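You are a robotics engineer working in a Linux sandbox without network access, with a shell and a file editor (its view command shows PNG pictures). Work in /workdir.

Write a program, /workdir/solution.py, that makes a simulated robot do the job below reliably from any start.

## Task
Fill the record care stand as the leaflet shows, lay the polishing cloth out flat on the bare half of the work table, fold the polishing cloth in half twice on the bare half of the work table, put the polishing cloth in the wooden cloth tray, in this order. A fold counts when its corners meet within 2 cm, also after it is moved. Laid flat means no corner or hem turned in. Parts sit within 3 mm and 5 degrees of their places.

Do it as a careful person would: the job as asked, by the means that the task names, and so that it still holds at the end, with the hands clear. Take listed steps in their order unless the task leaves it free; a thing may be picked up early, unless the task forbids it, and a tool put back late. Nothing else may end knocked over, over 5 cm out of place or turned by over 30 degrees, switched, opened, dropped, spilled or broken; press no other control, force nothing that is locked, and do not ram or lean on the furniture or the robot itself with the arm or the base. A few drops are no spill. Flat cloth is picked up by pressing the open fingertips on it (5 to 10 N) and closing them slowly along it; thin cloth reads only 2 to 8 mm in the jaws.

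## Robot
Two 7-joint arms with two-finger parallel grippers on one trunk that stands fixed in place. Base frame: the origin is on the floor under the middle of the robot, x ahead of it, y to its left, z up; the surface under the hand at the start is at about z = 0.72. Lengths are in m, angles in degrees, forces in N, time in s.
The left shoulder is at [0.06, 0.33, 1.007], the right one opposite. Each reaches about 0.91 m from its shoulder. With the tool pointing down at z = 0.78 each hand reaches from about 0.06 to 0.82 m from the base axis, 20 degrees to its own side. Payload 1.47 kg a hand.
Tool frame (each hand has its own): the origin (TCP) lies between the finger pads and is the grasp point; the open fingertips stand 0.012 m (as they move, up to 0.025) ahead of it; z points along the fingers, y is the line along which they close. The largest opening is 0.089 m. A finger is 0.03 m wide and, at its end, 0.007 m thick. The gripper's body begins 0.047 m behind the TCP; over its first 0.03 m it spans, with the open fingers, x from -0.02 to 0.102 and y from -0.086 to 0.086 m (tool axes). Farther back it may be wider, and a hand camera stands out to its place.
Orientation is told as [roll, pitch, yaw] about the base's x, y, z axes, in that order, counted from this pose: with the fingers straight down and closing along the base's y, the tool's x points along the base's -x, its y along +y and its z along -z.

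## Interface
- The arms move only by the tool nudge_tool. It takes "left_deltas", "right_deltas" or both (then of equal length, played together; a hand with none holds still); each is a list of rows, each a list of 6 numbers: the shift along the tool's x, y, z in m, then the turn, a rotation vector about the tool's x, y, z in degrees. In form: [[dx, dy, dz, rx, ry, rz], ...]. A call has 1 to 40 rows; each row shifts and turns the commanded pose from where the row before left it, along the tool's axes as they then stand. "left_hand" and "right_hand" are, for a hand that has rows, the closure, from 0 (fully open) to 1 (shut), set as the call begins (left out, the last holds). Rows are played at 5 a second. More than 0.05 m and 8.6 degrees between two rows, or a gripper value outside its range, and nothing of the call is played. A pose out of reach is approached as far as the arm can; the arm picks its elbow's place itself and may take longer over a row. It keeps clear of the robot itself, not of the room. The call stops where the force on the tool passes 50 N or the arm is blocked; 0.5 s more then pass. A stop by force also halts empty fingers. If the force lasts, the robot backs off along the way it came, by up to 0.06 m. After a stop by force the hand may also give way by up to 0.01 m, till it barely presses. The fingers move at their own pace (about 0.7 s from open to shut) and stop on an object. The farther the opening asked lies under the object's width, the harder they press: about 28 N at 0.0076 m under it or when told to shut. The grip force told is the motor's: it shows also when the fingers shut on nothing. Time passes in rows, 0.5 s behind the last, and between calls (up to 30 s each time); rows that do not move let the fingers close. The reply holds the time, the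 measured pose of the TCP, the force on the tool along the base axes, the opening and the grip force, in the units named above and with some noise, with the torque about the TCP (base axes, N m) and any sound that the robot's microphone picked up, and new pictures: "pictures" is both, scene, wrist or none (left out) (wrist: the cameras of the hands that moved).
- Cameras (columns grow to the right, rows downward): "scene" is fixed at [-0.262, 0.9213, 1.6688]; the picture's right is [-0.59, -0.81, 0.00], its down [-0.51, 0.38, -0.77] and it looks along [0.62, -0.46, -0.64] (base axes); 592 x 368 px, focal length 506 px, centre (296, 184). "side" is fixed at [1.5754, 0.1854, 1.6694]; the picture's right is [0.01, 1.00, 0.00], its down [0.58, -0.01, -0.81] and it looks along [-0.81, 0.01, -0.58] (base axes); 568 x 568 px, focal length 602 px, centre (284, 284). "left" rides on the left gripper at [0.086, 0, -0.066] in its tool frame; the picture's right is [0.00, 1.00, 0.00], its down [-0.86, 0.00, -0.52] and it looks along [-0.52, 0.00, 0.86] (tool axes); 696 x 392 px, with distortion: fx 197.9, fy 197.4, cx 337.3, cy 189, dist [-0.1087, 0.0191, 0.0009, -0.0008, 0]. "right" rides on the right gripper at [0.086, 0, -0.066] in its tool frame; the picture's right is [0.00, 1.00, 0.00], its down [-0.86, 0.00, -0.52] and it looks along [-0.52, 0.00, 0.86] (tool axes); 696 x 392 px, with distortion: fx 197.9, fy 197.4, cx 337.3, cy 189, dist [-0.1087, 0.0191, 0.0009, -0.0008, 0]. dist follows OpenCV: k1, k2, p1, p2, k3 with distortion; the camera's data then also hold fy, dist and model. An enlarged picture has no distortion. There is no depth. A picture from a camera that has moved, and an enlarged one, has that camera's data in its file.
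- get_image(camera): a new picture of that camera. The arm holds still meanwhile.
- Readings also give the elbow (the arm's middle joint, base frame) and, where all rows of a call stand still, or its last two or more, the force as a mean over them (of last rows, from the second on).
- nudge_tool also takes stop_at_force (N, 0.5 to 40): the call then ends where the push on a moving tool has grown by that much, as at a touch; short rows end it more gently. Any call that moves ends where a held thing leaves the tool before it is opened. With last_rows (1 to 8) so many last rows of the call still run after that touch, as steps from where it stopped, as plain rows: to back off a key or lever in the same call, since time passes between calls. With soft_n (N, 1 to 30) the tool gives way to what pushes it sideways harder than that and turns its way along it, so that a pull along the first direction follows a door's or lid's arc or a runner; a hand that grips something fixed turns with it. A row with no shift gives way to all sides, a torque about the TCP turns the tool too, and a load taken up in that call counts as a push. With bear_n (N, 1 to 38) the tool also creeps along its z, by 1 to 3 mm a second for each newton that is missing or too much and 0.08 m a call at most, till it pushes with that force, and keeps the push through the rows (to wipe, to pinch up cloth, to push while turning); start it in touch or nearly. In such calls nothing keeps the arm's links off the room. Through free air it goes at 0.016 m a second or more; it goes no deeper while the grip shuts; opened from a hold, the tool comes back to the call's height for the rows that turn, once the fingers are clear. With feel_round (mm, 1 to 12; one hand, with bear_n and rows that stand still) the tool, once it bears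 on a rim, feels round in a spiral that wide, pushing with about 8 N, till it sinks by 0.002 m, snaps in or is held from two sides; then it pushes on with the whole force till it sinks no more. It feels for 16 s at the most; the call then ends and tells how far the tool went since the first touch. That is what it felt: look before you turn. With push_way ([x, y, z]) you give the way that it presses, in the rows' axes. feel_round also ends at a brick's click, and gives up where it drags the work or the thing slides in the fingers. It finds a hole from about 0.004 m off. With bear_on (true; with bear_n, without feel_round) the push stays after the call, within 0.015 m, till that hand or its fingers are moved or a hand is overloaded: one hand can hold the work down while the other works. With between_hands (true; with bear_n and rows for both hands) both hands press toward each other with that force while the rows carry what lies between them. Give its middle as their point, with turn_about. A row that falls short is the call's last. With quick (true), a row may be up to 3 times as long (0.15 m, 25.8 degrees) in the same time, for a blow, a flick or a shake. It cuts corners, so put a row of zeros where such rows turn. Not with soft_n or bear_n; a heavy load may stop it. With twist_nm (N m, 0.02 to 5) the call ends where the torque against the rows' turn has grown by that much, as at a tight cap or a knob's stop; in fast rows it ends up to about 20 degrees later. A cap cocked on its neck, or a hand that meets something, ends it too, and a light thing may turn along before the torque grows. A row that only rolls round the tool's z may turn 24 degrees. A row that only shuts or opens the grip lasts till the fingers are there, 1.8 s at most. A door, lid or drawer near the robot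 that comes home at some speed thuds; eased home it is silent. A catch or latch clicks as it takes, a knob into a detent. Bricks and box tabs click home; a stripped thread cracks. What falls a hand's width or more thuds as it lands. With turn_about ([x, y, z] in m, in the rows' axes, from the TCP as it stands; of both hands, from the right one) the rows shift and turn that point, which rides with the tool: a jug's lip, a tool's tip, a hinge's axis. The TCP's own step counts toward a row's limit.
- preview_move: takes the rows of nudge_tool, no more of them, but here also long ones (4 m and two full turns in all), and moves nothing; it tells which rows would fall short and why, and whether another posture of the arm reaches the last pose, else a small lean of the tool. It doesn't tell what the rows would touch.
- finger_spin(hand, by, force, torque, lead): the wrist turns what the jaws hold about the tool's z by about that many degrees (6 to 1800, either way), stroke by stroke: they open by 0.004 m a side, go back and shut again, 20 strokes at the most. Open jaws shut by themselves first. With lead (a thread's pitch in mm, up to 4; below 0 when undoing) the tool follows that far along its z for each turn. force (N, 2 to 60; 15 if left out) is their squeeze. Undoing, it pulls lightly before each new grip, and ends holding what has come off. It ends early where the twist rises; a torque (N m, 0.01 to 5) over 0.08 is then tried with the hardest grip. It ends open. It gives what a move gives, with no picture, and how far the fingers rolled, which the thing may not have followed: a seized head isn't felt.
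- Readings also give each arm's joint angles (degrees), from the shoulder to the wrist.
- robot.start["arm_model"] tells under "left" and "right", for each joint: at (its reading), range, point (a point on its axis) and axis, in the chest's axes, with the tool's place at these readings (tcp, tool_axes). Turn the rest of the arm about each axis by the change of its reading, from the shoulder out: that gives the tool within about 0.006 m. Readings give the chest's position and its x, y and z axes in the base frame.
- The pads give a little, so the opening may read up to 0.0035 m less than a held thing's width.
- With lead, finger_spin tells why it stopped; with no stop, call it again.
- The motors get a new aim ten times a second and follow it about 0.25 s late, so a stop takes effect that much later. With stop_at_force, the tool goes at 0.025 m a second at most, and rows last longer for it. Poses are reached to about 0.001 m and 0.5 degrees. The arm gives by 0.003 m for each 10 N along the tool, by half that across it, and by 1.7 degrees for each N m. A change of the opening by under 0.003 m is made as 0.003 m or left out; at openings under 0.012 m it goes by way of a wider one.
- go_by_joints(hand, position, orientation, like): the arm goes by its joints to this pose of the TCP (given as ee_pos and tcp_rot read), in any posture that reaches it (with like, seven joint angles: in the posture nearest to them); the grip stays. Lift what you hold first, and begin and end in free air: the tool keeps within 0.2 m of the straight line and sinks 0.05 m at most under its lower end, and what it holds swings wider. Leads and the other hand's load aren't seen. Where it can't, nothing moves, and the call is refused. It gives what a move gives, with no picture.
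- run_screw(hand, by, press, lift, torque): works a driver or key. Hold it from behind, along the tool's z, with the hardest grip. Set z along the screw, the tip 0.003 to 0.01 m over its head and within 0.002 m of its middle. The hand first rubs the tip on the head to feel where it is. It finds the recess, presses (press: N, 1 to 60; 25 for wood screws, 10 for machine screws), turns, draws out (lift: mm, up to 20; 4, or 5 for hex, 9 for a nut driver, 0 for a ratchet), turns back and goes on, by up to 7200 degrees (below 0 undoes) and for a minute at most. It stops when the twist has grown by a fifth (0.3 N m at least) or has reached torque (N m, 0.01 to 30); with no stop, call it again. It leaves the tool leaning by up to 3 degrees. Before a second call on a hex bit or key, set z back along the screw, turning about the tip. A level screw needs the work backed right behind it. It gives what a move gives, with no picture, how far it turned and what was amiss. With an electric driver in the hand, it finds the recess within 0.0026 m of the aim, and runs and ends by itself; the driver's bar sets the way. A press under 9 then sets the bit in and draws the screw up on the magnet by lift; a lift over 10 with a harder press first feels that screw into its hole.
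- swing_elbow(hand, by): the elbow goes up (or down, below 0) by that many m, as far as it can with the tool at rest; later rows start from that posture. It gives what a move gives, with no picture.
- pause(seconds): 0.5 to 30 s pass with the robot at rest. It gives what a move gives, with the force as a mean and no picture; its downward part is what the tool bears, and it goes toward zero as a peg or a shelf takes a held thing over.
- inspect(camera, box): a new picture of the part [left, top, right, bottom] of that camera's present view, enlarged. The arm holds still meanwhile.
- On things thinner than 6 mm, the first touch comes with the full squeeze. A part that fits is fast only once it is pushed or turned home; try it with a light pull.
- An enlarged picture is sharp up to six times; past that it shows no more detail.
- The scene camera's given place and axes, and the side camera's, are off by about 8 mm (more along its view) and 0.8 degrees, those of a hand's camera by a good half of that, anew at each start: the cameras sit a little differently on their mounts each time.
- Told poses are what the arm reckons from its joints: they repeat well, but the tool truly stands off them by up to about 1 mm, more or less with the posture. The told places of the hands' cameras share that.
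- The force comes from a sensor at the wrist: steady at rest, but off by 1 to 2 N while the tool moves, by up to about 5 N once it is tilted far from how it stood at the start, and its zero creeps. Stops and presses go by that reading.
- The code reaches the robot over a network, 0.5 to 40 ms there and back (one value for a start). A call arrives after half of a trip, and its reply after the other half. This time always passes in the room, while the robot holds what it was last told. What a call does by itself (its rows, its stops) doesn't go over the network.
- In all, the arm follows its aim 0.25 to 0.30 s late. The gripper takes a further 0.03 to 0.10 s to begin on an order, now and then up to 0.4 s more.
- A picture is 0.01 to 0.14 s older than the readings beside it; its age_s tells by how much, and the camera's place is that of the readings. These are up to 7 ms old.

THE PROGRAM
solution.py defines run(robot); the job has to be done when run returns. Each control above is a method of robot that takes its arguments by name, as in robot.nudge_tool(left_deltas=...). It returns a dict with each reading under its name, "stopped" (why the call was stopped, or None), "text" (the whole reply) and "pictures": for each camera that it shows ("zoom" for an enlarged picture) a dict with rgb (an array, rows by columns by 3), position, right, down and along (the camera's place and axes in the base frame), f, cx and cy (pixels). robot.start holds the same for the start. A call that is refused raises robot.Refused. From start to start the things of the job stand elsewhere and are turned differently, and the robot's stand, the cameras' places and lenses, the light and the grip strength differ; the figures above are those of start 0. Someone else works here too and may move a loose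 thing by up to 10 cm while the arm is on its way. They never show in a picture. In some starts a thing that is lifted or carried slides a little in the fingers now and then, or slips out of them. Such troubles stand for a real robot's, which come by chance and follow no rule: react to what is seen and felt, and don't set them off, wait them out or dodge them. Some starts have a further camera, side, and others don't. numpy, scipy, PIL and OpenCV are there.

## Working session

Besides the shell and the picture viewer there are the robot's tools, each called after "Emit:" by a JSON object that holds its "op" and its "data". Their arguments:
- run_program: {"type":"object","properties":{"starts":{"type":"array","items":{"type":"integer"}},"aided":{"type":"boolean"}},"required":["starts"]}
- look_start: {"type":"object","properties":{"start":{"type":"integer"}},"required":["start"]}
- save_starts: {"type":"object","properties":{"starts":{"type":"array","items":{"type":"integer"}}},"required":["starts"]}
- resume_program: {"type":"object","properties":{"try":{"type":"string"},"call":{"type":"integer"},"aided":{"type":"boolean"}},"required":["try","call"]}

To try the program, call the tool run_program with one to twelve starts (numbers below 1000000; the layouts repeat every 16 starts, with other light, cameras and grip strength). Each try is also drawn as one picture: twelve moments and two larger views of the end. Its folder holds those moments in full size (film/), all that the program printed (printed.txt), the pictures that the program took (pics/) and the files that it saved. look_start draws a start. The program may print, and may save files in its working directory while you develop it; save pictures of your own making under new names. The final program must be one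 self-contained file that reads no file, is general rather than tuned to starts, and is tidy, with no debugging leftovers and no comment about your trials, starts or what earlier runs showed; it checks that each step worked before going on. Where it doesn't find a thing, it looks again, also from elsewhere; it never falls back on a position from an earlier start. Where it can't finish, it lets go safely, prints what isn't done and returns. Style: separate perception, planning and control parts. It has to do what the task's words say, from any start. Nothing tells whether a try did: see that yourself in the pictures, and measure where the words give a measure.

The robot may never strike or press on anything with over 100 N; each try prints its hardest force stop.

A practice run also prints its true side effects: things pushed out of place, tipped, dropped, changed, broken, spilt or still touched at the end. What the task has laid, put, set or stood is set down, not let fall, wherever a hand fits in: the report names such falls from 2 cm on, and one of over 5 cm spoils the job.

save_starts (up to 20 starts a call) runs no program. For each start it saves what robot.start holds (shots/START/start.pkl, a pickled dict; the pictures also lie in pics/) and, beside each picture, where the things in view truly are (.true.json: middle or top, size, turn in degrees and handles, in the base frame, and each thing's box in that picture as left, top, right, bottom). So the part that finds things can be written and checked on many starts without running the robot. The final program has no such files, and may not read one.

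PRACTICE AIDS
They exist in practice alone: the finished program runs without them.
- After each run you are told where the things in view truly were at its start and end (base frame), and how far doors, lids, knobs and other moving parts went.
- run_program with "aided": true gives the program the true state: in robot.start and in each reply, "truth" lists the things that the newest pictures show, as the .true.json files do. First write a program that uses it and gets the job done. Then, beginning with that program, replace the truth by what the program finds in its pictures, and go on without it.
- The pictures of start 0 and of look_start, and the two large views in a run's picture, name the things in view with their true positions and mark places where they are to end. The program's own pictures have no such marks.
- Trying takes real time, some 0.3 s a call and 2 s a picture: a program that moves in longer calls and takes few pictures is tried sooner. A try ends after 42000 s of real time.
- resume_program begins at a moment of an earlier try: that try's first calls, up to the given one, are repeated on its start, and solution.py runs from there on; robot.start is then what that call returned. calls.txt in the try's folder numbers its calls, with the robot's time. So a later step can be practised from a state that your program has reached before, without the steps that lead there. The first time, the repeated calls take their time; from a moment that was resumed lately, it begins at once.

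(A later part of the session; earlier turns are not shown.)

```bash
cd /workdir && wc -l src/*.py && cat src/f_cloth.py
```

```text
    15 src/a_head.py
   204 src/b_geometry.py
   122 src/b_things.py
   334 src/c_edges.py
   145 src/d_cloth.py
   129 src/e_plan.py
   195 src/f_cloth.py
   109 src/g_control.py
   300 src/h_stand.py
   558 src/i_cloth.py
    10 src/z_run.py
  2121 total
# ======================================================================================
# Planning: where to pinch the cloth and how to lead it
# ======================================================================================

HALF = CLOTH_SIDE / 2
AHEAD, LEFTWARD = np.eye(3)[:2]
CORNERS = np.array([[-1, -1, 0], [1, -1, 0], [1, 1, 0], [-1, 1, 0]], float)
HEM_INSET = 0.052
SIDE_INSET = 0.028
CREASE_OPENING = 0.046
GATHER_OPENING = 0.064
GATHERED_LENGTH = 0.2425
EDGE_OPENING = 0.034
PINCH_FORCE = 10
FLAT_WITHIN = 0.0105
SIZES = ((CLOTH_SIDE, CLOTH_SIDE), (HALF, CLOTH_SIDE), (HALF, HALF))

# Stances are the yaws of hands that work side by side: with their cameras inward, outward, or both to the right.
WIDE = {"left": 90, "right": -90}
CLOSE = {"left": -90, "right": 90}
TRAILING = {"right": 120}
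SPREADING = {"left": 90, "right": 225}


def fingertips(pose, gap=0.0):
    return pose.at + fingertip_reach(gap) * pose.axes[:, 2]


def tip_pose(side, tip, axes):
    """The pose of the tool that has its shut fingertips at tip, leaning as much as the arm needs."""
    for _ in range(2):
        axes = within_reach(side, Pose(tip - fingertip_reach(0.0) * axes[:, 2], axes)).axes
    return Pose(tip - fingertip_reach(0.0) * axes[:, 2], axes)


def pinch_pose(side, point, closing, opening, turn=100, obstacles=()):
    """The pose that has both open fingertips level at a point, closing along a heading, or None.
    Of the two ways round, it takes the one whose wrist is turned nearest to turn."""
    skin = hand_shape(opening).skin(0.015)
    for lean in range(0, 21, 2):
        tip = point + UP * 0.015 * np.sin(np.radians(lean))
        leaning = [tool_axes(0, pitch, yaw) for pitch in (-lean, lean) for yaw in (closing - 90, closing + 90)]
        poses = [Pose(tip - fingertip_reach(opening) * axes[:, 2], axes) for axes in leaning]
        for pose in sorted(poses, key=lambda pose: abs(wrist_turn(side, pose) - turn)):
            if (all(reachable(side, pose.shifted(UP * rise), MOST_TURN) for rise in (0, 0.05))
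                    and (clearances(pose.world(skin), obstacles) > 0.012).all()):
                return pose
    return None


def press_pose(side, frame, point):
    """The pose that has the shut fingertips at a point of the frame, leaning about its y so that their whole width bears."""
    for lean in range(41):
        axes = turned(LEFTWARD * -np.radians(lean)) @ tool_axes(0, 0, WIDE[side])
        pose = frame.carrying(Pose(point + UP * 0.007 * np.sin(np.radians(lean)) - fingertip_reach(0.0) * axes[:, 2], axes))
        if stretch(side, pose) < ARM_LENGTH - 0.008:
            break
    return pose


def upright(side, pose, tip):
    """Axes with the fingers straight down and as near to the pose's yaw as the wrist allows at tip."""
    turn = wrist_turn(side, pose) + SIDES[side] * wrapped(heading(pose.at - SHOULDERS[side]) - heading(tip - SHOULDERS[side]))
    return tool_axes(0, 0, yaw_for(side, tip, np.clip(turn, 15, MOST_TURN)))


def side_gaps(outline, oblong, size, corner_margin=0.02):
    """For the near, right, far and left side of an oblong, how far points along it lie outside the outline."""
    corners = oblong.world(CORNERS * [*size, 0] / 2)
    gaps = []
    for a, b in zip(np.roll(corners, 1, axis=0), corners):
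        gaps.append(outline.gap(np.linspace(a + corner_margin * unit(b - a), b - corner_margin * unit(b - a), 40)))
    return np.array(gaps)


def open_hem(outline, facing, shortest=0.28):
    """A hem that lies open from corner to corner and faces about along a heading: its middle as a frame
    with x inward, and its length. None if there is no such hem."""
    corners = [point for point, _, angle in outline.spikes() if 60 < angle < 125]
    for a, b in itertools.permutations(corners, 2):
        hem, length = Pose((a + b) / 2, about_up(heading(b - a) - 90)), apart(a, b)
        if not shortest < length < 0.33 or abs(wrapped(heading(-hem.axes[:, 0]) - facing)) > 30:
            continue
        inside = [[x, y * (length / 2 - SIDE_INSET), 0] for x in (0.03, 0.06, 0.09) for y in (-1, 0, 1)]
        if np.abs(outline.gap(np.linspace(a, b, 30))).max() < 0.016 and outline.gap(hem.world(inside)).max() < -0.012:
            return hem, length
    return None


def paired_pinches(frame, line, length):
    """Poses for both hands that pinch across a line near its ends, or None. line is its middle, with y along it."""
    ends = [line.world([0, sign * (length / 2 - SIDE_INSET), 0]) for sign in (1, -1)]
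    closing = heading(frame.carrying(line).axes[:, 0])
    poses = {side: pinch_pose(side, frame.world(end), closing, CREASE_OPENING)
             for side, end in zip(SIDES, sorted(ends, key=lambda end: -end[1]))}
    return poses if all(poses.values()) and min(end[0] for end in ends) > 0.042 else None


def close_pinch(side, line, place, opening):
    """The pose of a hand that pinches across a line close beside the other hand, at a place along the line's y."""
    axes = tool_axes(0, 0, CLOSE[side])
    return line.carrying(Pose(place * LEFTWARD - fingertip_reach(opening) * axes[:, 2], axes))


def crease_pinch(packet):
    """The right hand's pose for taking the folded cloth by the middle of its last crease: one fingertip bears on
    the cloth just behind the crease, which lifts it, and the other is rolled down to the table before it."""
    axes = turned(LEFTWARD * np.radians(4)) @ tool_axes(0, 0, -90)
    tip = np.array([HALF / 2 - 0.023 + EDGE_OPENING / 2, 0, 0.002])
    return packet.carrying(Pose(tip - fingertip_reach(EDGE_OPENING) * axes[:, 2], axes))


def hem_pinches(frame, outline, facing):
    found = open_hem(outline, facing)
    return found and paired_pinches(frame, found[0].carrying(Pose([HEM_INSET, 0, 0])), found[1])


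def faults(outline, square):
    """For each of the square's CORNERS, how far the outline strays from it or from the sides next to it."""
    sides = side_gaps(outline, square, SIZES[0])
    sides = np.maximum(sides + 0.002, -sides - 0.001)
    beside = np.maximum(sides[:, 20:].max(axis=1), np.roll(sides[:, :20].max(axis=1), -1))
    return np.maximum(outline.gap(square.world(CORNERS * HALF)), beside)


def find_folded(outline, folds, facing):
    """The pose of the cloth if the outline shows it neatly folded so many times, or None. Its x points to the last
    crease, which lies about along the heading facing."""
    oblong = fit_oblong(outline, SIZES[folds], facing)
    sides = side_gaps(outline, oblong, SIZES[folds])
    excess = -(np.median(sides[:2], axis=1) + np.median(sides[2:], axis=1))
    return oblong if np.abs(sides).max() < 0.012 and excess.max() < 0.011 else None


def lies_in_tray(outline, tray):
    """Whether the outline is that of the twice folded cloth and lies within the walls of the tray at this pose."""
    packet = fit_oblong(outline, SIZES[2], heading(tray.axes[:, 0]))
    return (np.abs(tray.local(outline.points)[:, :2]).max() < TRAY_ROOM / 2 + 0.003
            and np.abs(side_gaps(outline, packet, SIZES[2])).max() < 0.018)


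def lies_at(pose, goal, distance, angle):
    return apart(pose.at, goal.at) < distance and np.linalg.norm(pose.turn_to(goal)) < angle


def grip_pose(side, grip, opening, obstacles, turn=None):
    """A pose for pinching at a grip, closing as nearly along its x as the arm can, or None.
    Unless a turn of the wrist is asked for, it has the camera over the cloth, which lies toward the grip's -y."""
    turn = turn or wrist_turn(side, grip.carrying(Pose(np.zeros(3), tool_axes(0, 0, 90))))
    for swerve in (0, 15, -15, 30, -30, 45, -45, 60, -60, 75, -75, 90):
        pose = pinch_pose(side, grip.at, heading(grip.axes[:, 0]) + swerve, opening, turn, obstacles)
        if pose is not None:
            return pose
    return None


def has_footing(points, tray):
    """How far each point lies within the places where fingers can stand: off the tray's rim and the table's edge."""
    points = np.atleast_2d(points)
    off_rim = np.abs(np.abs(tray.local(points)[:, :2]).max(axis=1) - TRAY_ROOM / 2)
    return np.minimum(off_rim - 0.03, points[:, 0] - 0.018)


def middle_grip(outline, tray):
    """The grip that lies deepest in the outline."""
    points = outline.middle + outline.plan.cells[::4, ::4].reshape(-1, 3)
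    return Pose(points[np.minimum(-outline.gap(points), has_footing(points, tray)).argmax()])


def tip_grips(outline, tray, way):
    """Grips by the outline's tips, each with the fingers' opening, beginning with the tip that lies farthest in one way."""
    grips, corners = [], outline.corners()
    for point, inward, angle in sorted(outline.spikes(), key=lambda spike: -spike[0] @ way):
        corner = next((corner for corner in corners if apart(corner.at, point) < 0.02), None)
        depth, opening = (0.025, 0.03) if corner is None else (0.038, 0.038)
        if corner is not None:
            point, inward = corner.at, unit(corner.axes[:, 0] + corner.axes[:, 1])
        grip = Pose(point + depth * inward, about_up(heading(inward) + 90))
        if angle < 125 and has_footing(grip.at, tray)[0] > 0:
            grips.append((grip, opening))
    return grips


def shoulder_grip(outline, held, asides):
    """A grip far from the held point, and far aside from the line to the cloth's end, which is its diagonal.
    There it is near to a corner that shares a hem with the held one. asides are the angles from that line to choose from."""
    held = at_height(held, 0)
    diagonal = heading(max(outline.points - held, key=np.linalg.norm))
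    pads = [[x * (CREASE_OPENING / 2 + 0.004), y, 0] for x in (-1, 0, 1) for y in (0, 0.013)]
    places = itertools.product(np.arange(0.18, 0.291, 0.005), asides)
    for distance, aside in sorted(places, key=lambda place: -150 * place[0] - abs(place[1])):
        grip = Pose(held, about_up(diagonal + aside - 90)).carrying(Pose(LEFTWARD * distance))
        if outline.gap(grip.world(pads)).max() < -0.007 and grip.world(pads)[:, 0].min() > 0.008:
            return grip
    return None
```

```bash
cd /workdir && cat src/i_cloth.py
```

```text
# ======================================================================================
# The job, steps 2 to 4: the cloth
# ======================================================================================

RESTING = {"left": Pose([0.34, 0.58, 1.05], tool_axes(0, 0, 80)), "right": Pose([0.36, -0.36, 1.05], tool_axes(0, 0, -50))}
BENCH_LOOKS = (([0.07, 0.0, 0.42], 0), ([0.20, 0.10, 0.33], 25), ([0.03, 0.14, 0.44], 10))
BENCH_MIDDLE = np.array([0.18, 0.0, 0.0])
BOTH = ("left", "right")
ROUNDS = 40


class Bench:
    """The bare strip of table between the board and the tray, and the hands' moves over it. Places are given
    in its frame: from the middle of its near edge, x into the table, y to the left, z up from the top."""

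    def __init__(self, rig, board):
        self.rig = rig
        self.board = board
        self.frame = Pose(at_height(board.world([-0.2, -0.33, 0]), TABLE_Z), board.axes)
        self.tray = None
        self.width = 0.0
        self.holding = set()
        self.free_torques = {}

    def survey(self):
        """Finds the table's edge and the tray, and centres the frame between the tray and the board."""
        for eye, yaw in BENCH_LOOKS:
            self.bring_camera(eye, [0.12, 0, 0], yaw)
            view = self.rig.look("left", self.frame.world([[x, y, 0] for x in (-0.08, 0.3) for y in (-0.5, 0.25)]))
            edge = find_table_edge(view, self.board)
            self.tray = edge and find_tray(view, edge)
            if self.tray:
                right, left = edge.local(self.tray.skin(0.05))[:, 1].max(), edge.local(self.board.skin(0.05))[:, 1].min()
                self.frame, self.width = edge.carrying(Pose([0, (left + right) / 2, 0])), left - right
                return
        raise Unfinished("the table's edge and the wooden cloth tray weren't found")

    def tray_lane(self):
        """The tray's middle, with x pointing from the bare strip into the tray."""
        tray = self.frame.relative(self.tray)
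        return Pose(tray.at, about_up(wrapped(heading(tray.axes[:, 0]), 90) - 90))

    # ---- looking ----

    def bring_camera(self, eye, target, yaw):
        pose = look_pose("left", self.frame.world(eye), self.frame.world(target), heading(self.frame.axes[:, 0]) + yaw)
        self.travel({"left": pose} if self.holding else {"left": pose, "right": RESTING["right"]}, 0.18, {"left": 0.0})

    def view(self, look, middle):
        """A view of the table about a middle, from one of the BENCH_LOOKS or from part of the way toward that middle."""
        eye, yaw = BENCH_LOOKS[look]
        self.bring_camera(eye + 0.45 * middle * LEFTWARD, middle + AHEAD * 0.02, yaw)
        return self.rig.look("left", self.frame.world(middle + [[x, y, 0] for x in (-0.21, 0.2) for y in (-0.27, 0.27)]))

    def follow_tray(self):
        """Brings the tray's place up to date."""
        view = self.rig.look("left", around(self.tray.at, 0.22))
        tray = fit_tray(view, self.tray) or find_tray(view, self.frame)
        if tray is None:
            self.survey()
        else:
            self.tray = tray

    def obstacles(self):
        """What a hand has to keep off besides the table: the board with its load, and a hand that holds the cloth."""
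        return [Body(LADEN_BOARD, self.board.at, self.board.axes), *map(self.rig.hand, self.holding)]

    # ---- moving ----

    def move(self, paths, *pace, **options):
        stopped = self.rig.move(paths, *pace, **options)
        if stopped:
            raise Setback(stopped)

    def tip(self, side):
        return self.frame.local(fingertips(self.rig.pose(side), self.rig.gap(side)))

    def travel(self, goals, height, gaps=None):
        """Takes hands to their goals, with the TCP at least so high over the table on the way."""
        paths = {}
        for side, goal in goals.items():
            ends = [within_reach(side, Pose(at_height(pose.at, max(pose.at[2], TABLE_Z + height)), pose.axes))
                    for pose in (self.rig.pose(side), goal)]
            paths[side] = [ends[0], *(within_reach(side, pose) for pose in between(side, *ends)), goal]
        longest = max(map(len, paths.values()))
        self.move({side: [path[round(k * (len(path) - 1) / (longest - 1))] for k in range(longest)] for side, path in paths.items()},
                  0.22, gaps, 1)

    def rest(self, *sides):
        self.travel({side: RESTING[side] for side in sides}, 0.2)

    def lead(self, tracks, speed, stance=None, **options):
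        """Leads the fingertips of each hand along its track, in a stance or else with the yaw that it has."""
        def axes(side, point):
            return self.frame.axes @ tool_axes(0, 0, stance[side]) if stance else upright(side, self.rig.pose(side), point)

        return self.rig.move({side: [tip_pose(side, point, axes(side, point)) for point in self.frame.world(track)]
                              for side, track in tracks.items()}, speed, **options)

    def carry(self, tracks, speed, stance=None, **options):
        """Leads hands that hold the cloth, and makes sure that they still do."""
        stopped = self.lead(tracks, speed, stance, **options)
        if stopped:
            raise Setback(stopped)
        self.check_hold()

    def check_hold(self):
        if any(self.rig.gap(side) < 0.0005 for side in self.holding):
            raise Setback("the fingers don't hold the cloth")

    def hover(self, poses, gap, clear=0.004, outline=None):
        """Brings the fingertips down to just over each hand's pose, making sure that the cloth still has its outline."""
        over = {side: pose.shifted(UP * 0.035) for side, pose in poses.items()}
        if len(poses) == 2:
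            room = max(0.26 - apart(*(pose.at for pose in poses.values())), 0) / 2 * self.frame.axes[:, 1]
            over = {side: pose.shifted(SIDES[side] * room) for side, pose in over.items()}
        self.travel(over, 0.09, dict.fromkeys(poses, gap))
        if outline and outline.disagreement(self.rig.look(next(iter(poses)))) > 0.001:
            raise Setback("the cloth has been moved")
        self.move({side: [pose.shifted(UP * 0.03)] for side, pose in poses.items()}, 0.07, rest=0)
        self.lower(poses, clear)

    def lower(self, poses, clear=0.004):
        """Lowers hands to just over their poses, and notes the torques that they feel in free air."""
        self.move({side: [pose.shifted(UP * clear)] for side, pose in poses.items()}, 0.07)
        self.free_torques.update({side: self.rig.torque(side) for side in poses})

    def touch(self, poses, gap, force, clear=0.004):
        """Brings the fingertips down at each hand's pose till they bear on the cloth."""
        self.hover(poses, gap, clear)
        self.bear(list(poses), force)

    def bear(self, sides, force):
        for _ in range(10):
            self.rig.hold(sides, 2, bear_n=force)
            if all(self.rig.force(side)[2] > 0.5 * force for side in sides):
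                if any(self.tip(side)[2] > 0.03 for side in sides):
                    break
                return
        raise Setback("the fingertips don't bear on the cloth")

    def imbalance(self, side):
        """The torque by which one fingertip bears more than the other."""
        return (self.rig.torque(side) - self.free_torques[side])[0]

    def level(self, sides, force, gap=None):
        """Rolls hands that bear on the cloth so that both fingertips press alike, while the fingers go to the opening gap."""
        rows = {side: [[0.0, 0.0, 0.0, float(np.clip(3.0 * self.imbalance(side), -0.7, 0.7)), 0.0, 0.0], [0.0] * 6, [0.0] * 6] for side in sides}
        self.rig.play(rows, None if gap is None else dict.fromkeys(sides, gap), bear_n=force)

    def bear_evenly(self, sides, force):
        self.bear(sides, force)
        for _ in range(3):
            if max(abs(self.imbalance(side)) / self.rig.gap(side) for side in sides) < 0.15 * force:
                break
            self.level(sides, force)

    def gather(self, sides, opening, force=PINCH_FORCE):
        """Presses the open fingertips on the cloth and shuts them along it, step by step."""
        self.holding.update(sides)
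        self.bear_evenly(sides, force)
        for gap in (*np.arange(opening - 0.008, 0.02, -0.008), 0.0):
            self.level(sides, force, gap)
        self.check_hold()

    def firm_up(self, side, force):
        """Shuts the fingers anew on the ridge that they have raised, if they don't squeeze it."""
        for _ in range(2):
            if self.rig.grip(side) < 15:
                self.rig.hold([side], 1, bear_n=force)
            if self.rig.grip(side) >= 15:
                break
            for gap in (0.014, 0.0):
                self.rig.hold([side], 2, gap, bear_n=force)

    def pinch(self, poses, opening, clear=0.004, outline=None, force=PINCH_FORCE):
        """Pinches the cloth up at each hand's pose and lifts it a little."""
        self.hover(poses, opening, clear, outline)
        self.gather(list(poses), opening, force)
        if len(poses) == 1:
            self.firm_up(*poses, force)
        self.move({side: [self.rig.pose(side).shifted(UP * 0.025)] for side in poses}, 0.08, rest=0)
        self.check_hold()

    def open(self, sides, gap):
        self.rig.hold(sides, 2, gap)
        self.holding.difference_update(sides)

    def let_go(self, sides, gap=0.04, sweep=(0, 0, 0)):
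        """Opens the fingers where they are, sweeps them aside and lifts them out of the cloth."""
        self.open(sides, gap)
        paths = {}
        for side in sides:
            pose = self.rig.pose(side)
            tip = fingertips(pose) + self.frame.axes @ sweep
            paths[side] = [tip_pose(side, tip, pose.axes), tip_pose(side, tip + UP * 0.06, upright(side, pose, tip))]
        self.move(paths, 0.1, rest=0)

    def put_down(self):
        """Lays whatever the hands hold on the strip, and lets go of it there."""
        if self.holding:
            middle = np.mean([self.tip(side) for side in self.holding], axis=0)
            if middle[2] < 0.04 and middle[0] > 0.03 and abs(middle[1]) < 0.2:
                track = np.array([at_height(middle, 0.012)])
            else:
                track = np.array([at_height(middle, max(middle[2], 0.06)), [0.27, 0, 0.06], [0.27, 0, 0.025]])
            self.lead({side: track + at_height(self.tip(side) - middle, 0) for side in self.holding}, 0.12, rest=1)
            self.let_go(list(self.holding))

    def rest_free_hands(self):
        for side in sorted(set(BOTH) - self.holding, key=lambda side: -self.tip(side)[2]):
            self.rest(side)

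    def withdraw(self):
        """Lays down whatever the hands hold and takes them away, as far as that can be done."""
        for step in (self.rest_free_hands, self.put_down, self.rest_free_hands):
            with contextlib.suppress(Setback):
                step()

    def press(self, points):
        """Presses each hand's shut fingers on the cloth at its point."""
        self.touch({side: press_pose(side, self.frame, np.array(point)) for side, point in points.items()}, 0.0, 4)

    def slide(self, points):
        """Slides each hand that presses on the cloth to its point."""
        self.move({side: [press_pose(side, self.frame, np.array(point))] for side, point in points.items()}, 0.07, rest=1, bear_n=4)

    def lift_off(self, sides):
        self.move({side: [within_reach(side, self.rig.pose(side).shifted(UP * 0.05))] for side in sides}, 0.15, rest=0)

    def shift_cloth(self, start, goal):
        """Presses the left hand's open fingers on the cloth and slides and turns it from one pose to another."""
        turn = wrapped(heading(goal.axes[:, 0]) - heading(start.axes[:, 0]))
        shift = self.frame.world(goal.at) - self.frame.world(start.at)
        pose = pinch_pose("left", self.frame.world(start.at), heading(self.frame.carrying(start).axes[:, 1]), 0.08, 110 - turn / 2)
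        if pose is None:
            raise Setback("the cloth is out of reach")
        self.touch({"left": pose}, 0.08, 5)
        pose = self.rig.pose("left")
        self.rig.move({"left": [Pose(pose.at + shift, about_up(turn) @ pose.axes)]}, 0.07, rest=1, bear_n=5)
        self.lift_off(["left"])


class ClothWork:
    """Lays the cloth flat, folds it twice and puts it in the tray."""

    def __init__(self, rig, bench):
        self.rig = rig
        self.bench = bench
        self.folds = 0
        self.crease = 0.0
        self.is_put = False
        self.remedies = []
        self.setbacks = 0
        self.tangles = 0
        self.tail = -AHEAD

    def observe(self, looks=(0,), middle=BENCH_MIDDLE):
        views = [self.bench.view(look, middle) for look in looks]
        return Outline(views, self.bench.frame, middle + UP * (0.0015 + 0.0025 * self.folds))

    def find_cloth(self):
        """The cloth's outline, on the bare strip or in the tray, from one place after another."""
        middles = [BENCH_MIDDLE, at_height(self.bench.tray_lane().at, TRAY_FLOOR)]
        for look in range(len(BENCH_LOOKS)):
            for middle in middles[::-1] if self.is_put else middles:
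                outline = self.observe((look,), middle)
                if outline.area > 0.005:
                    return outline
        raise Unfinished("the polishing cloth isn't to be seen")

    def carry_both(self, track, span, speed, stance, step=0.0):
        """Leads both hands along a track, so far apart along the bench's y, and the right one higher by step."""
        self.bench.carry({"left": np.array(track) + [0, span / 2, 0], "right": np.array(track) + [0, -span / 2, step]},
                         speed, stance)

    def span(self):
        return apart(self.bench.tip("left"), self.bench.tip("right"))

    def midway(self):
        return (self.bench.tip("left") + self.bench.tip("right")) / 2

    # ---- laying flat ----

    def take_by(self, grips, clear, force=PINCH_FORCE):
        """Pinches the cloth with the right hand at one of the grips: the first in reach, or a later one after a setback."""
        bench = self.bench
        choices = ((grip_pose("right", bench.frame.carrying(grip), opening, bench.obstacles()), opening) for grip, opening in grips)
        choices = list(itertools.islice((choice for choice in choices if choice[0]), self.setbacks // 2 + 1))
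        if not choices:
            self.tangles += 1
            raise Setback("the cloth is out of reach")
        bench.rest("left")
        bench.pinch({"right": choices[-1][0]}, choices[-1][1], clear, force=force)
        self.peek('first')

    def trail(self, track):
        """Lifts what the right hand holds till it hangs free, and lays it out toward the tray in a long shape."""
        bench = self.bench
        bench.carry({"right": [bench.tip("right") + UP * 0.08, [0.14, 0.06, 0.40]]}, 0.17, rest=0)
        top = bench.frame.carrying(Pose([0.14, 0.08, 0.40], tool_axes(0, 0, TRAILING["right"])))
        turning = between("right", Pose(top.at, upright("right", self.rig.pose("right"), top.at)), top)
        bench.move({"right": [tip_pose("right", pose.at, pose.axes) for pose in turning]}, 0.17, rest=0)
        self.peek('top')
        bench.carry({"right": [[0.14, 0.02, 0.34], *track]}, 0.17, TRAILING)

    def lay_out(self):
        """Lays what the right hand holds on the strip, so that its lowest point, which is a corner, lies at the left."""
        self.trail([[0.15, -0.11, 0.1], [0.15, -0.17, 0.012]])
        self.bench.let_go(["right"])
        self.tail = LEFTWARD

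    def loosen(self, outline):
        """Lifts the top layer by its middle, so that folds fall open, and lays the cloth out again."""
        self.take_by([(middle_grip(outline, self.bench.tray_lane()), CREASE_OPENING)], 0.02, 6)
        self.lay_out()
        self.tangles = 0

    def spread_by(self, grip):
        """Takes a grip with the left hand, stretches the cloth between both hands and combs it over the table's edge.
        The right hand keeps hold."""
        bench = self.bench
        pose = grip_pose("left", bench.frame.carrying(grip), CREASE_OPENING, bench.obstacles(), 100)
        if pose is None:
            raise Setback("the cloth is out of reach")
        bench.pinch({"left": pose}, CREASE_OPENING, 0.006, force=8)
        self.peek('second')
        span = self.span() - 0.005
        bench.carry({side: [at_height(bench.tip(side), 0.08)] for side in BOTH}, 0.17, rest=0)
        self.carry_both([[0.1, 0, 0.33]], span, 0.17, SPREADING)
        bench.lead({side: [[0.1, sign * 0.17, 0.33]] for side, sign in SIDES.items()}, 0.05, SPREADING, rest=0, stop_at_force=2.5)
        bench.check_hold()
        self.peek('stretched')
        self.carry_both([[-0.05, 0, 0.33], [-0.05, 0, 0.2], [0.04, 0, 0.08], [0.14, 0, 0.04], [0.29, 0, 0.03], [0.3, 0, 0.015]],
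                        self.span() - 0.006, 0.17, SPREADING)
        bench.let_go(["left"])

    def spread(self, outline):
        """Opens the cloth out till its near hem lies open from corner to corner."""
        bench = self.bench
        self.take_by(tip_grips(self.observe((0, 1), outline.middle), bench.tray_lane(), self.tail), 0.008)
        self.tail = -AHEAD
        self.trail([[0.15, -0.2, 0.1], [0.15, -0.31, 0.05]])
        outline = self.observe()
        grip = shoulder_grip(outline, bench.tip("right"), range(-45, 46))
        self.note(outline, grip)
        if grip is None:
            self.tangles += 1
            self.lay_out()
            return
        self.tangles = 0
        for _ in range(3):
            self.spread_by(grip)
            outline = self.observe()
            grip = None if open_hem(outline, 180, 0.295) else shoulder_grip(outline, bench.tip("right"), range(10, 70))
            self.note(outline, grip)
            if grip is None:
                break
        bench.let_go(["right"])

    def comb_out(self, pinches):
        """Lifts the cloth by a hem and combs it over the table's edge, which opens the opposite hem."""
        self.bench.pinch(pinches, CREASE_OPENING)
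        self.carry_both([at_height(self.midway(), 0.06), [0.1, 0, 0.26], [-0.05, 0, 0.26], [-0.05, 0, 0.15], [0.04, 0, 0.06],
                         [0.27, 0, 0.025], [0.285, 0, 0.015]], self.span() - 0.002, 0.15, WIDE)
        self.bench.let_go(BOTH)

    def lay_by_near_hem(self, pinches):
        """Lifts the cloth by its near hem and lays it down toward the robot till that hem hangs over the table's edge.
        One hand after the other lets go and presses on the far part, and then both draw the hem back over the edge."""
        bench = self.bench
        bench.pinch(pinches, CREASE_OPENING)
        span = self.span() - 0.002
        self.carry_both([self.midway() + [0.01, 0, 0.03], [0.2, 0, 0.2], [0.28, 0, 0.25], [0.315, 0, 0.25]], span, 0.15, WIDE)
        self.carry_both([[0.31, 0, 0.232], [0.27, 0, 0.222], [0.23, 0, 0.207], [0.19, 0, 0.18], [0.08, 0, 0.075], [0.02, 0, 0.05],
                         [-0.022, 0, 0.046], [-0.02, 0, 0.02], [-0.014, 0, 0.008]], span, 0.12, WIDE)
        for side, sign in SIDES.items():
            bench.let_go([side], 0.03, [-0.012, 0, 0])
            bench.press({side: [0.14, sign * 0.13, 0]})
        bench.slide({side: [0.262, sign * 0.13, 0] for side, sign in SIDES.items()})
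        bench.lift_off(BOTH)

    def pull_in(self, outline):
        """Slides cloth that hangs over the table's edge onto the table."""
        start = outline.centre + AHEAD * 0.04
        self.bench.press({"left": start})
        self.bench.slide({"left": [start[0] + np.clip(0.33 - outline.points[:, 0].max(), 0.02, 0.08), 0, 0]})
        self.bench.lift_off(["left"])

    def smooth(self, outline, square):
        """Slides the near hem over the table's edge, which opens what is tucked under there. Then one hand after
        the other goes to a far corner, and both draw these corners apart and pull the cloth back by them."""
        bench, points = self.bench, square.local(outline.points)
        near = points[:, 0].min()
        slid = Pose([-0.055 - near, 0, 0])
        holds = {side: [near + 0.085, sign * 0.13, 0] for side, sign in SIDES.items()}
        bench.press({side: square.world(hold) for side, hold in holds.items()})
        bench.slide({side: slid.world(hold) for side, hold in holds.items()})
        corners = {side: slid.world(points[(points @ [1, sign, 0]).argmax()] - [0.012, sign * 0.002, 0]) for side, sign in SIDES.items()}
        for side in BOTH:
            bench.press({side: corners[side]})
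        self.peek('corners')
        for pull in (0, 0.322 - max(corner[0] for corner in corners.values())):
            bench.slide({side: [corners[side][0] + pull, sign * (HALF + 0.001), 0] for side, sign in SIDES.items()})
        bench.lift_off(BOTH)

    def flatten(self, outline, square):
        """Applies the remedy that the outline calls for, or a more thorough one where that has just been tried."""
        wrong = faults(outline, square)
        near, far = (hem_pinches(self.bench.frame, outline, facing) for facing in (180, 0))
        is_square = outline.area > 0.87 * CLOTH_SIDE ** 2 and abs(heading(square.axes[:, 0])) < 12 and wrong[1:3].max() < 0.026
        done = self.remedies
        if outline.points[:, 0].min() < 0.001 and done[-1:] != ["pull"]:
            done.append("pull")
            self.pull_in(outline)
        elif is_square and "smooth" not in done[-2:]:
            done.append("smooth")
            self.smooth(outline, square)
        elif near and done.count("near") <= done.count("comb"):
            self.lay_by_near_hem(near)
            done.append("near")
        elif (near or far) and done.count("comb") < 2:
            self.comb_out(far if far and (not near or wrong[[0, 3]].max() > wrong[1:3].max()) else near)
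            done.append("comb")
        elif self.tangles > 1:
            done.clear()
            self.loosen(outline)
        else:
            done.clear()
            self.spread(outline)

    # ---- folding ----

    def fold_first(self, outline, square):
        """Lifts the cloth by its middle line, so that it hangs in half, and combs it over the table's edge as it lays it down."""
        bench = self.bench
        pinches = paired_pinches(bench.frame, square, CLOTH_SIDE)
        if not pinches:
            self.shift(square, Pose([HALF + 0.015, 0, 0]))
            return
        bench.pinch(pinches, CREASE_OPENING, outline=outline)
        span = self.span() - 0.001
        self.carry_both([at_height(self.midway(), 0.06), at_height(self.midway(), 0.16), [-0.04, 0, 0.16]], span, 0.15, WIDE)
        self.carry_both([[-0.04, 0, 0.06], [0.0, 0, 0.03], [0.05, 0, 0.012], [0.16, 0, 0.005]], span, 0.12, WIDE)
        bench.open(BOTH, 0.018)
        self.folds, self.crease, self.remedies = 1, 0.0, []
        self.carry_both([[0.165, 0, 0.014], [0.183, 0, 0.012], [0.191, 0, 0.0015]], span, 0.06, WIDE)
        bench.lift_off(BOTH)

    def fold_second(self, outline, strip):
        """Folds the strip in the same way. The right hand pinches the first crease, which has both layers, and lifts it
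        to a tent, so that the left hand can gather both layers beside the hems."""
        bench = self.bench
        line = bench.frame.carrying(strip).carrying(Pose(np.zeros(3), about_up(90)))
        ridge, gathering = close_pinch("right", line, -0.07, CREASE_OPENING), close_pinch("left", line, 0.05, GATHER_OPENING)
        bench.hover({"left": gathering.shifted(UP * 0.016), "right": ridge}, CREASE_OPENING, outline=outline)
        bench.gather(["right"], CREASE_OPENING, 15)
        self.peek('ridge')
        ridge = self.rig.pose("right")
        gathering = gathering.shifted(line.axes[:, 0] * line.local(fingertips(ridge))[0])
        for attempt, force in enumerate((PINCH_FORCE, 14, 14)):
            if attempt:
                self.rig.hold(["left"], 4, 0.08, bear_n=PINCH_FORCE)
                bench.move({"right": [ridge.shifted(UP * 0.01)], "left": [gathering.shifted(UP * 0.03)]}, 0.06, rest=0)
            bench.move({"right": [ridge.shifted(UP * 0.035)], "left": [gathering.shifted(UP * 0.03)]}, 0.06, {"left": GATHER_OPENING})
            self.peek('tent')
            bench.lower({"left": gathering})
            bench.gather(["left"], GATHER_OPENING, force)
            length = outline.later_length(self.rig.look("left"), line.carrying(Pose(LEFTWARD * 0.05))) - self.rig.gap("left")
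            self.peek('pinched', length)
            if abs(length - GATHERED_LENGTH) < 0.0055:
                break
        span, middle, lane = self.span() - 0.001, at_height(self.midway(), 0), self.midway() * LEFTWARD
        self.carry_both([middle + UP * 0.06, middle + UP * 0.15, lane + [-0.04, 0, 0.15]], span, 0.15, CLOSE, 0.0165)
        self.carry_both(lane + [[-0.04, 0, 0.05], [0.0, 0, 0.025], [0.05, 0, 0.008], [0.15, 0, 0.004]], span, 0.12, CLOSE, 0.0165)
        bench.open(BOTH, 0.018)
        self.folds, self.crease, self.remedies = 2, 0.0, []
        self.carry_both([self.midway() + UP * 0.06], span, 0.15, CLOSE)
        self.carry_both([self.midway() + UP * 0.04], 0.28, 0.2, CLOSE)

    def press_crease(self, packet):
        """Presses the packet's first crease shut, from the middle on. That brings its layers in line."""
        for place in (0.02, -0.02, -0.055):
            self.bench.touch({"right": press_pose("right", self.bench.frame, packet.world([place, 0.012 - HALF / 2, 0]))}, 0.0, 8, 0.025)

    def shift(self, pose, goal):
        self.bench.shift_cloth(pose, goal)
        self.crease = heading(goal.axes[:, 0])

    # ---- putting away ----

    def put_away(self, outline, packet):
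        """Takes the folded cloth by its last crease and draws it over the rim into the tray."""
        bench, tray = self.bench, self.bench.tray_lane()
        bench.rest("left")
        bench.hover({"right": bench.frame.carrying(crease_pinch(packet))}, EDGE_OPENING, 0.005, outline)
        bench.bear(["right"], 5)
        bench.holding.add("right")
        for gap in (EDGE_OPENING - 0.012, 0.0):
            self.rig.hold(["right"], 2, gap, bear_n=5)
        self.peek('taken')
        if not 0.0013 < self.rig.gap("right") < 0.008:
            bench.let_go(["right"], EDGE_OPENING)
            raise Setback("the fingers haven't taken the crease")
        rim, end, stance = -TRAY_ROOM / 2, HALF / 2 - 0.014, heading(tray.axes[:, 0]) - 90
        track = [[rim - 0.015, 0, 0.045], [rim + 0.03, 0, 0.045], [0, 0, 0.03], [end - 0.003, 0, 0.018], [end, 0, 0.012]]
        bench.carry({"right": [bench.tip("right") + 0.012 * packet.axes[:, 0] + UP * 0.025, *tray.world(track)]}, 0.08, {"right": stance})
        self.is_put = True
        bench.let_go(["right"], 0.024)

    # ---- the order of things ----

    def take_next_step(self):
        """Looks how the cloth lies and takes the step that is due. Returns whether all is done."""
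        outline = self.find_cloth()
        self.report(outline)
        if self.folds == 2:
            self.bench.follow_tray()
            if lies_in_tray(outline, self.bench.tray_lane()):
                return True
        folded = find_folded(outline, self.folds, self.crease) if self.folds and not self.is_put else None
        if folded is None and self.folds == 2 and not self.is_put and not self.remedies and outline.area < 0.29 * CLOTH_SIDE ** 2:
            self.remedies.append("press")
            self.press_crease(fit_oblong(outline, SIZES[2], self.crease))
        elif folded is None:
            if self.folds:
                self.folds, self.is_put, self.remedies, self.tangles = 0, False, [], self.folds
            square = fit_oblong(outline, SIZES[0])
            if faults(outline, square).max() < FLAT_WITHIN:
                self.fold_first(outline, square)
            else:
                self.flatten(outline, square)
        elif self.folds == 1:
            goal = Pose([HALF + 0.018, -0.04, 0], about_up(-90))
            if lies_at(folded, goal, 0.015, 4):
                self.fold_second(outline, folded)
            else:
                self.shift(folded, goal)
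        else:
            goal = self.bench.tray_lane().carrying(Pose([-(TRAY_ROOM + HALF) / 2 - 0.04, 0, 0]))
            if lies_at(folded, goal, 0.015, 6):
                self.put_away(outline, folded)
            else:
                self.shift(folded, goal)
        return False

    def finish(self):
        trouble = "the cloth doesn't come to lie as it should"
        for _ in range(ROUNDS):
            try:
                if self.take_next_step():
                    return
                self.setbacks = 0
            except Setback as setback:
                trouble = str(setback)
                self.setbacks += 1
                self.bench.withdraw()
        raise Unfinished(trouble)
```

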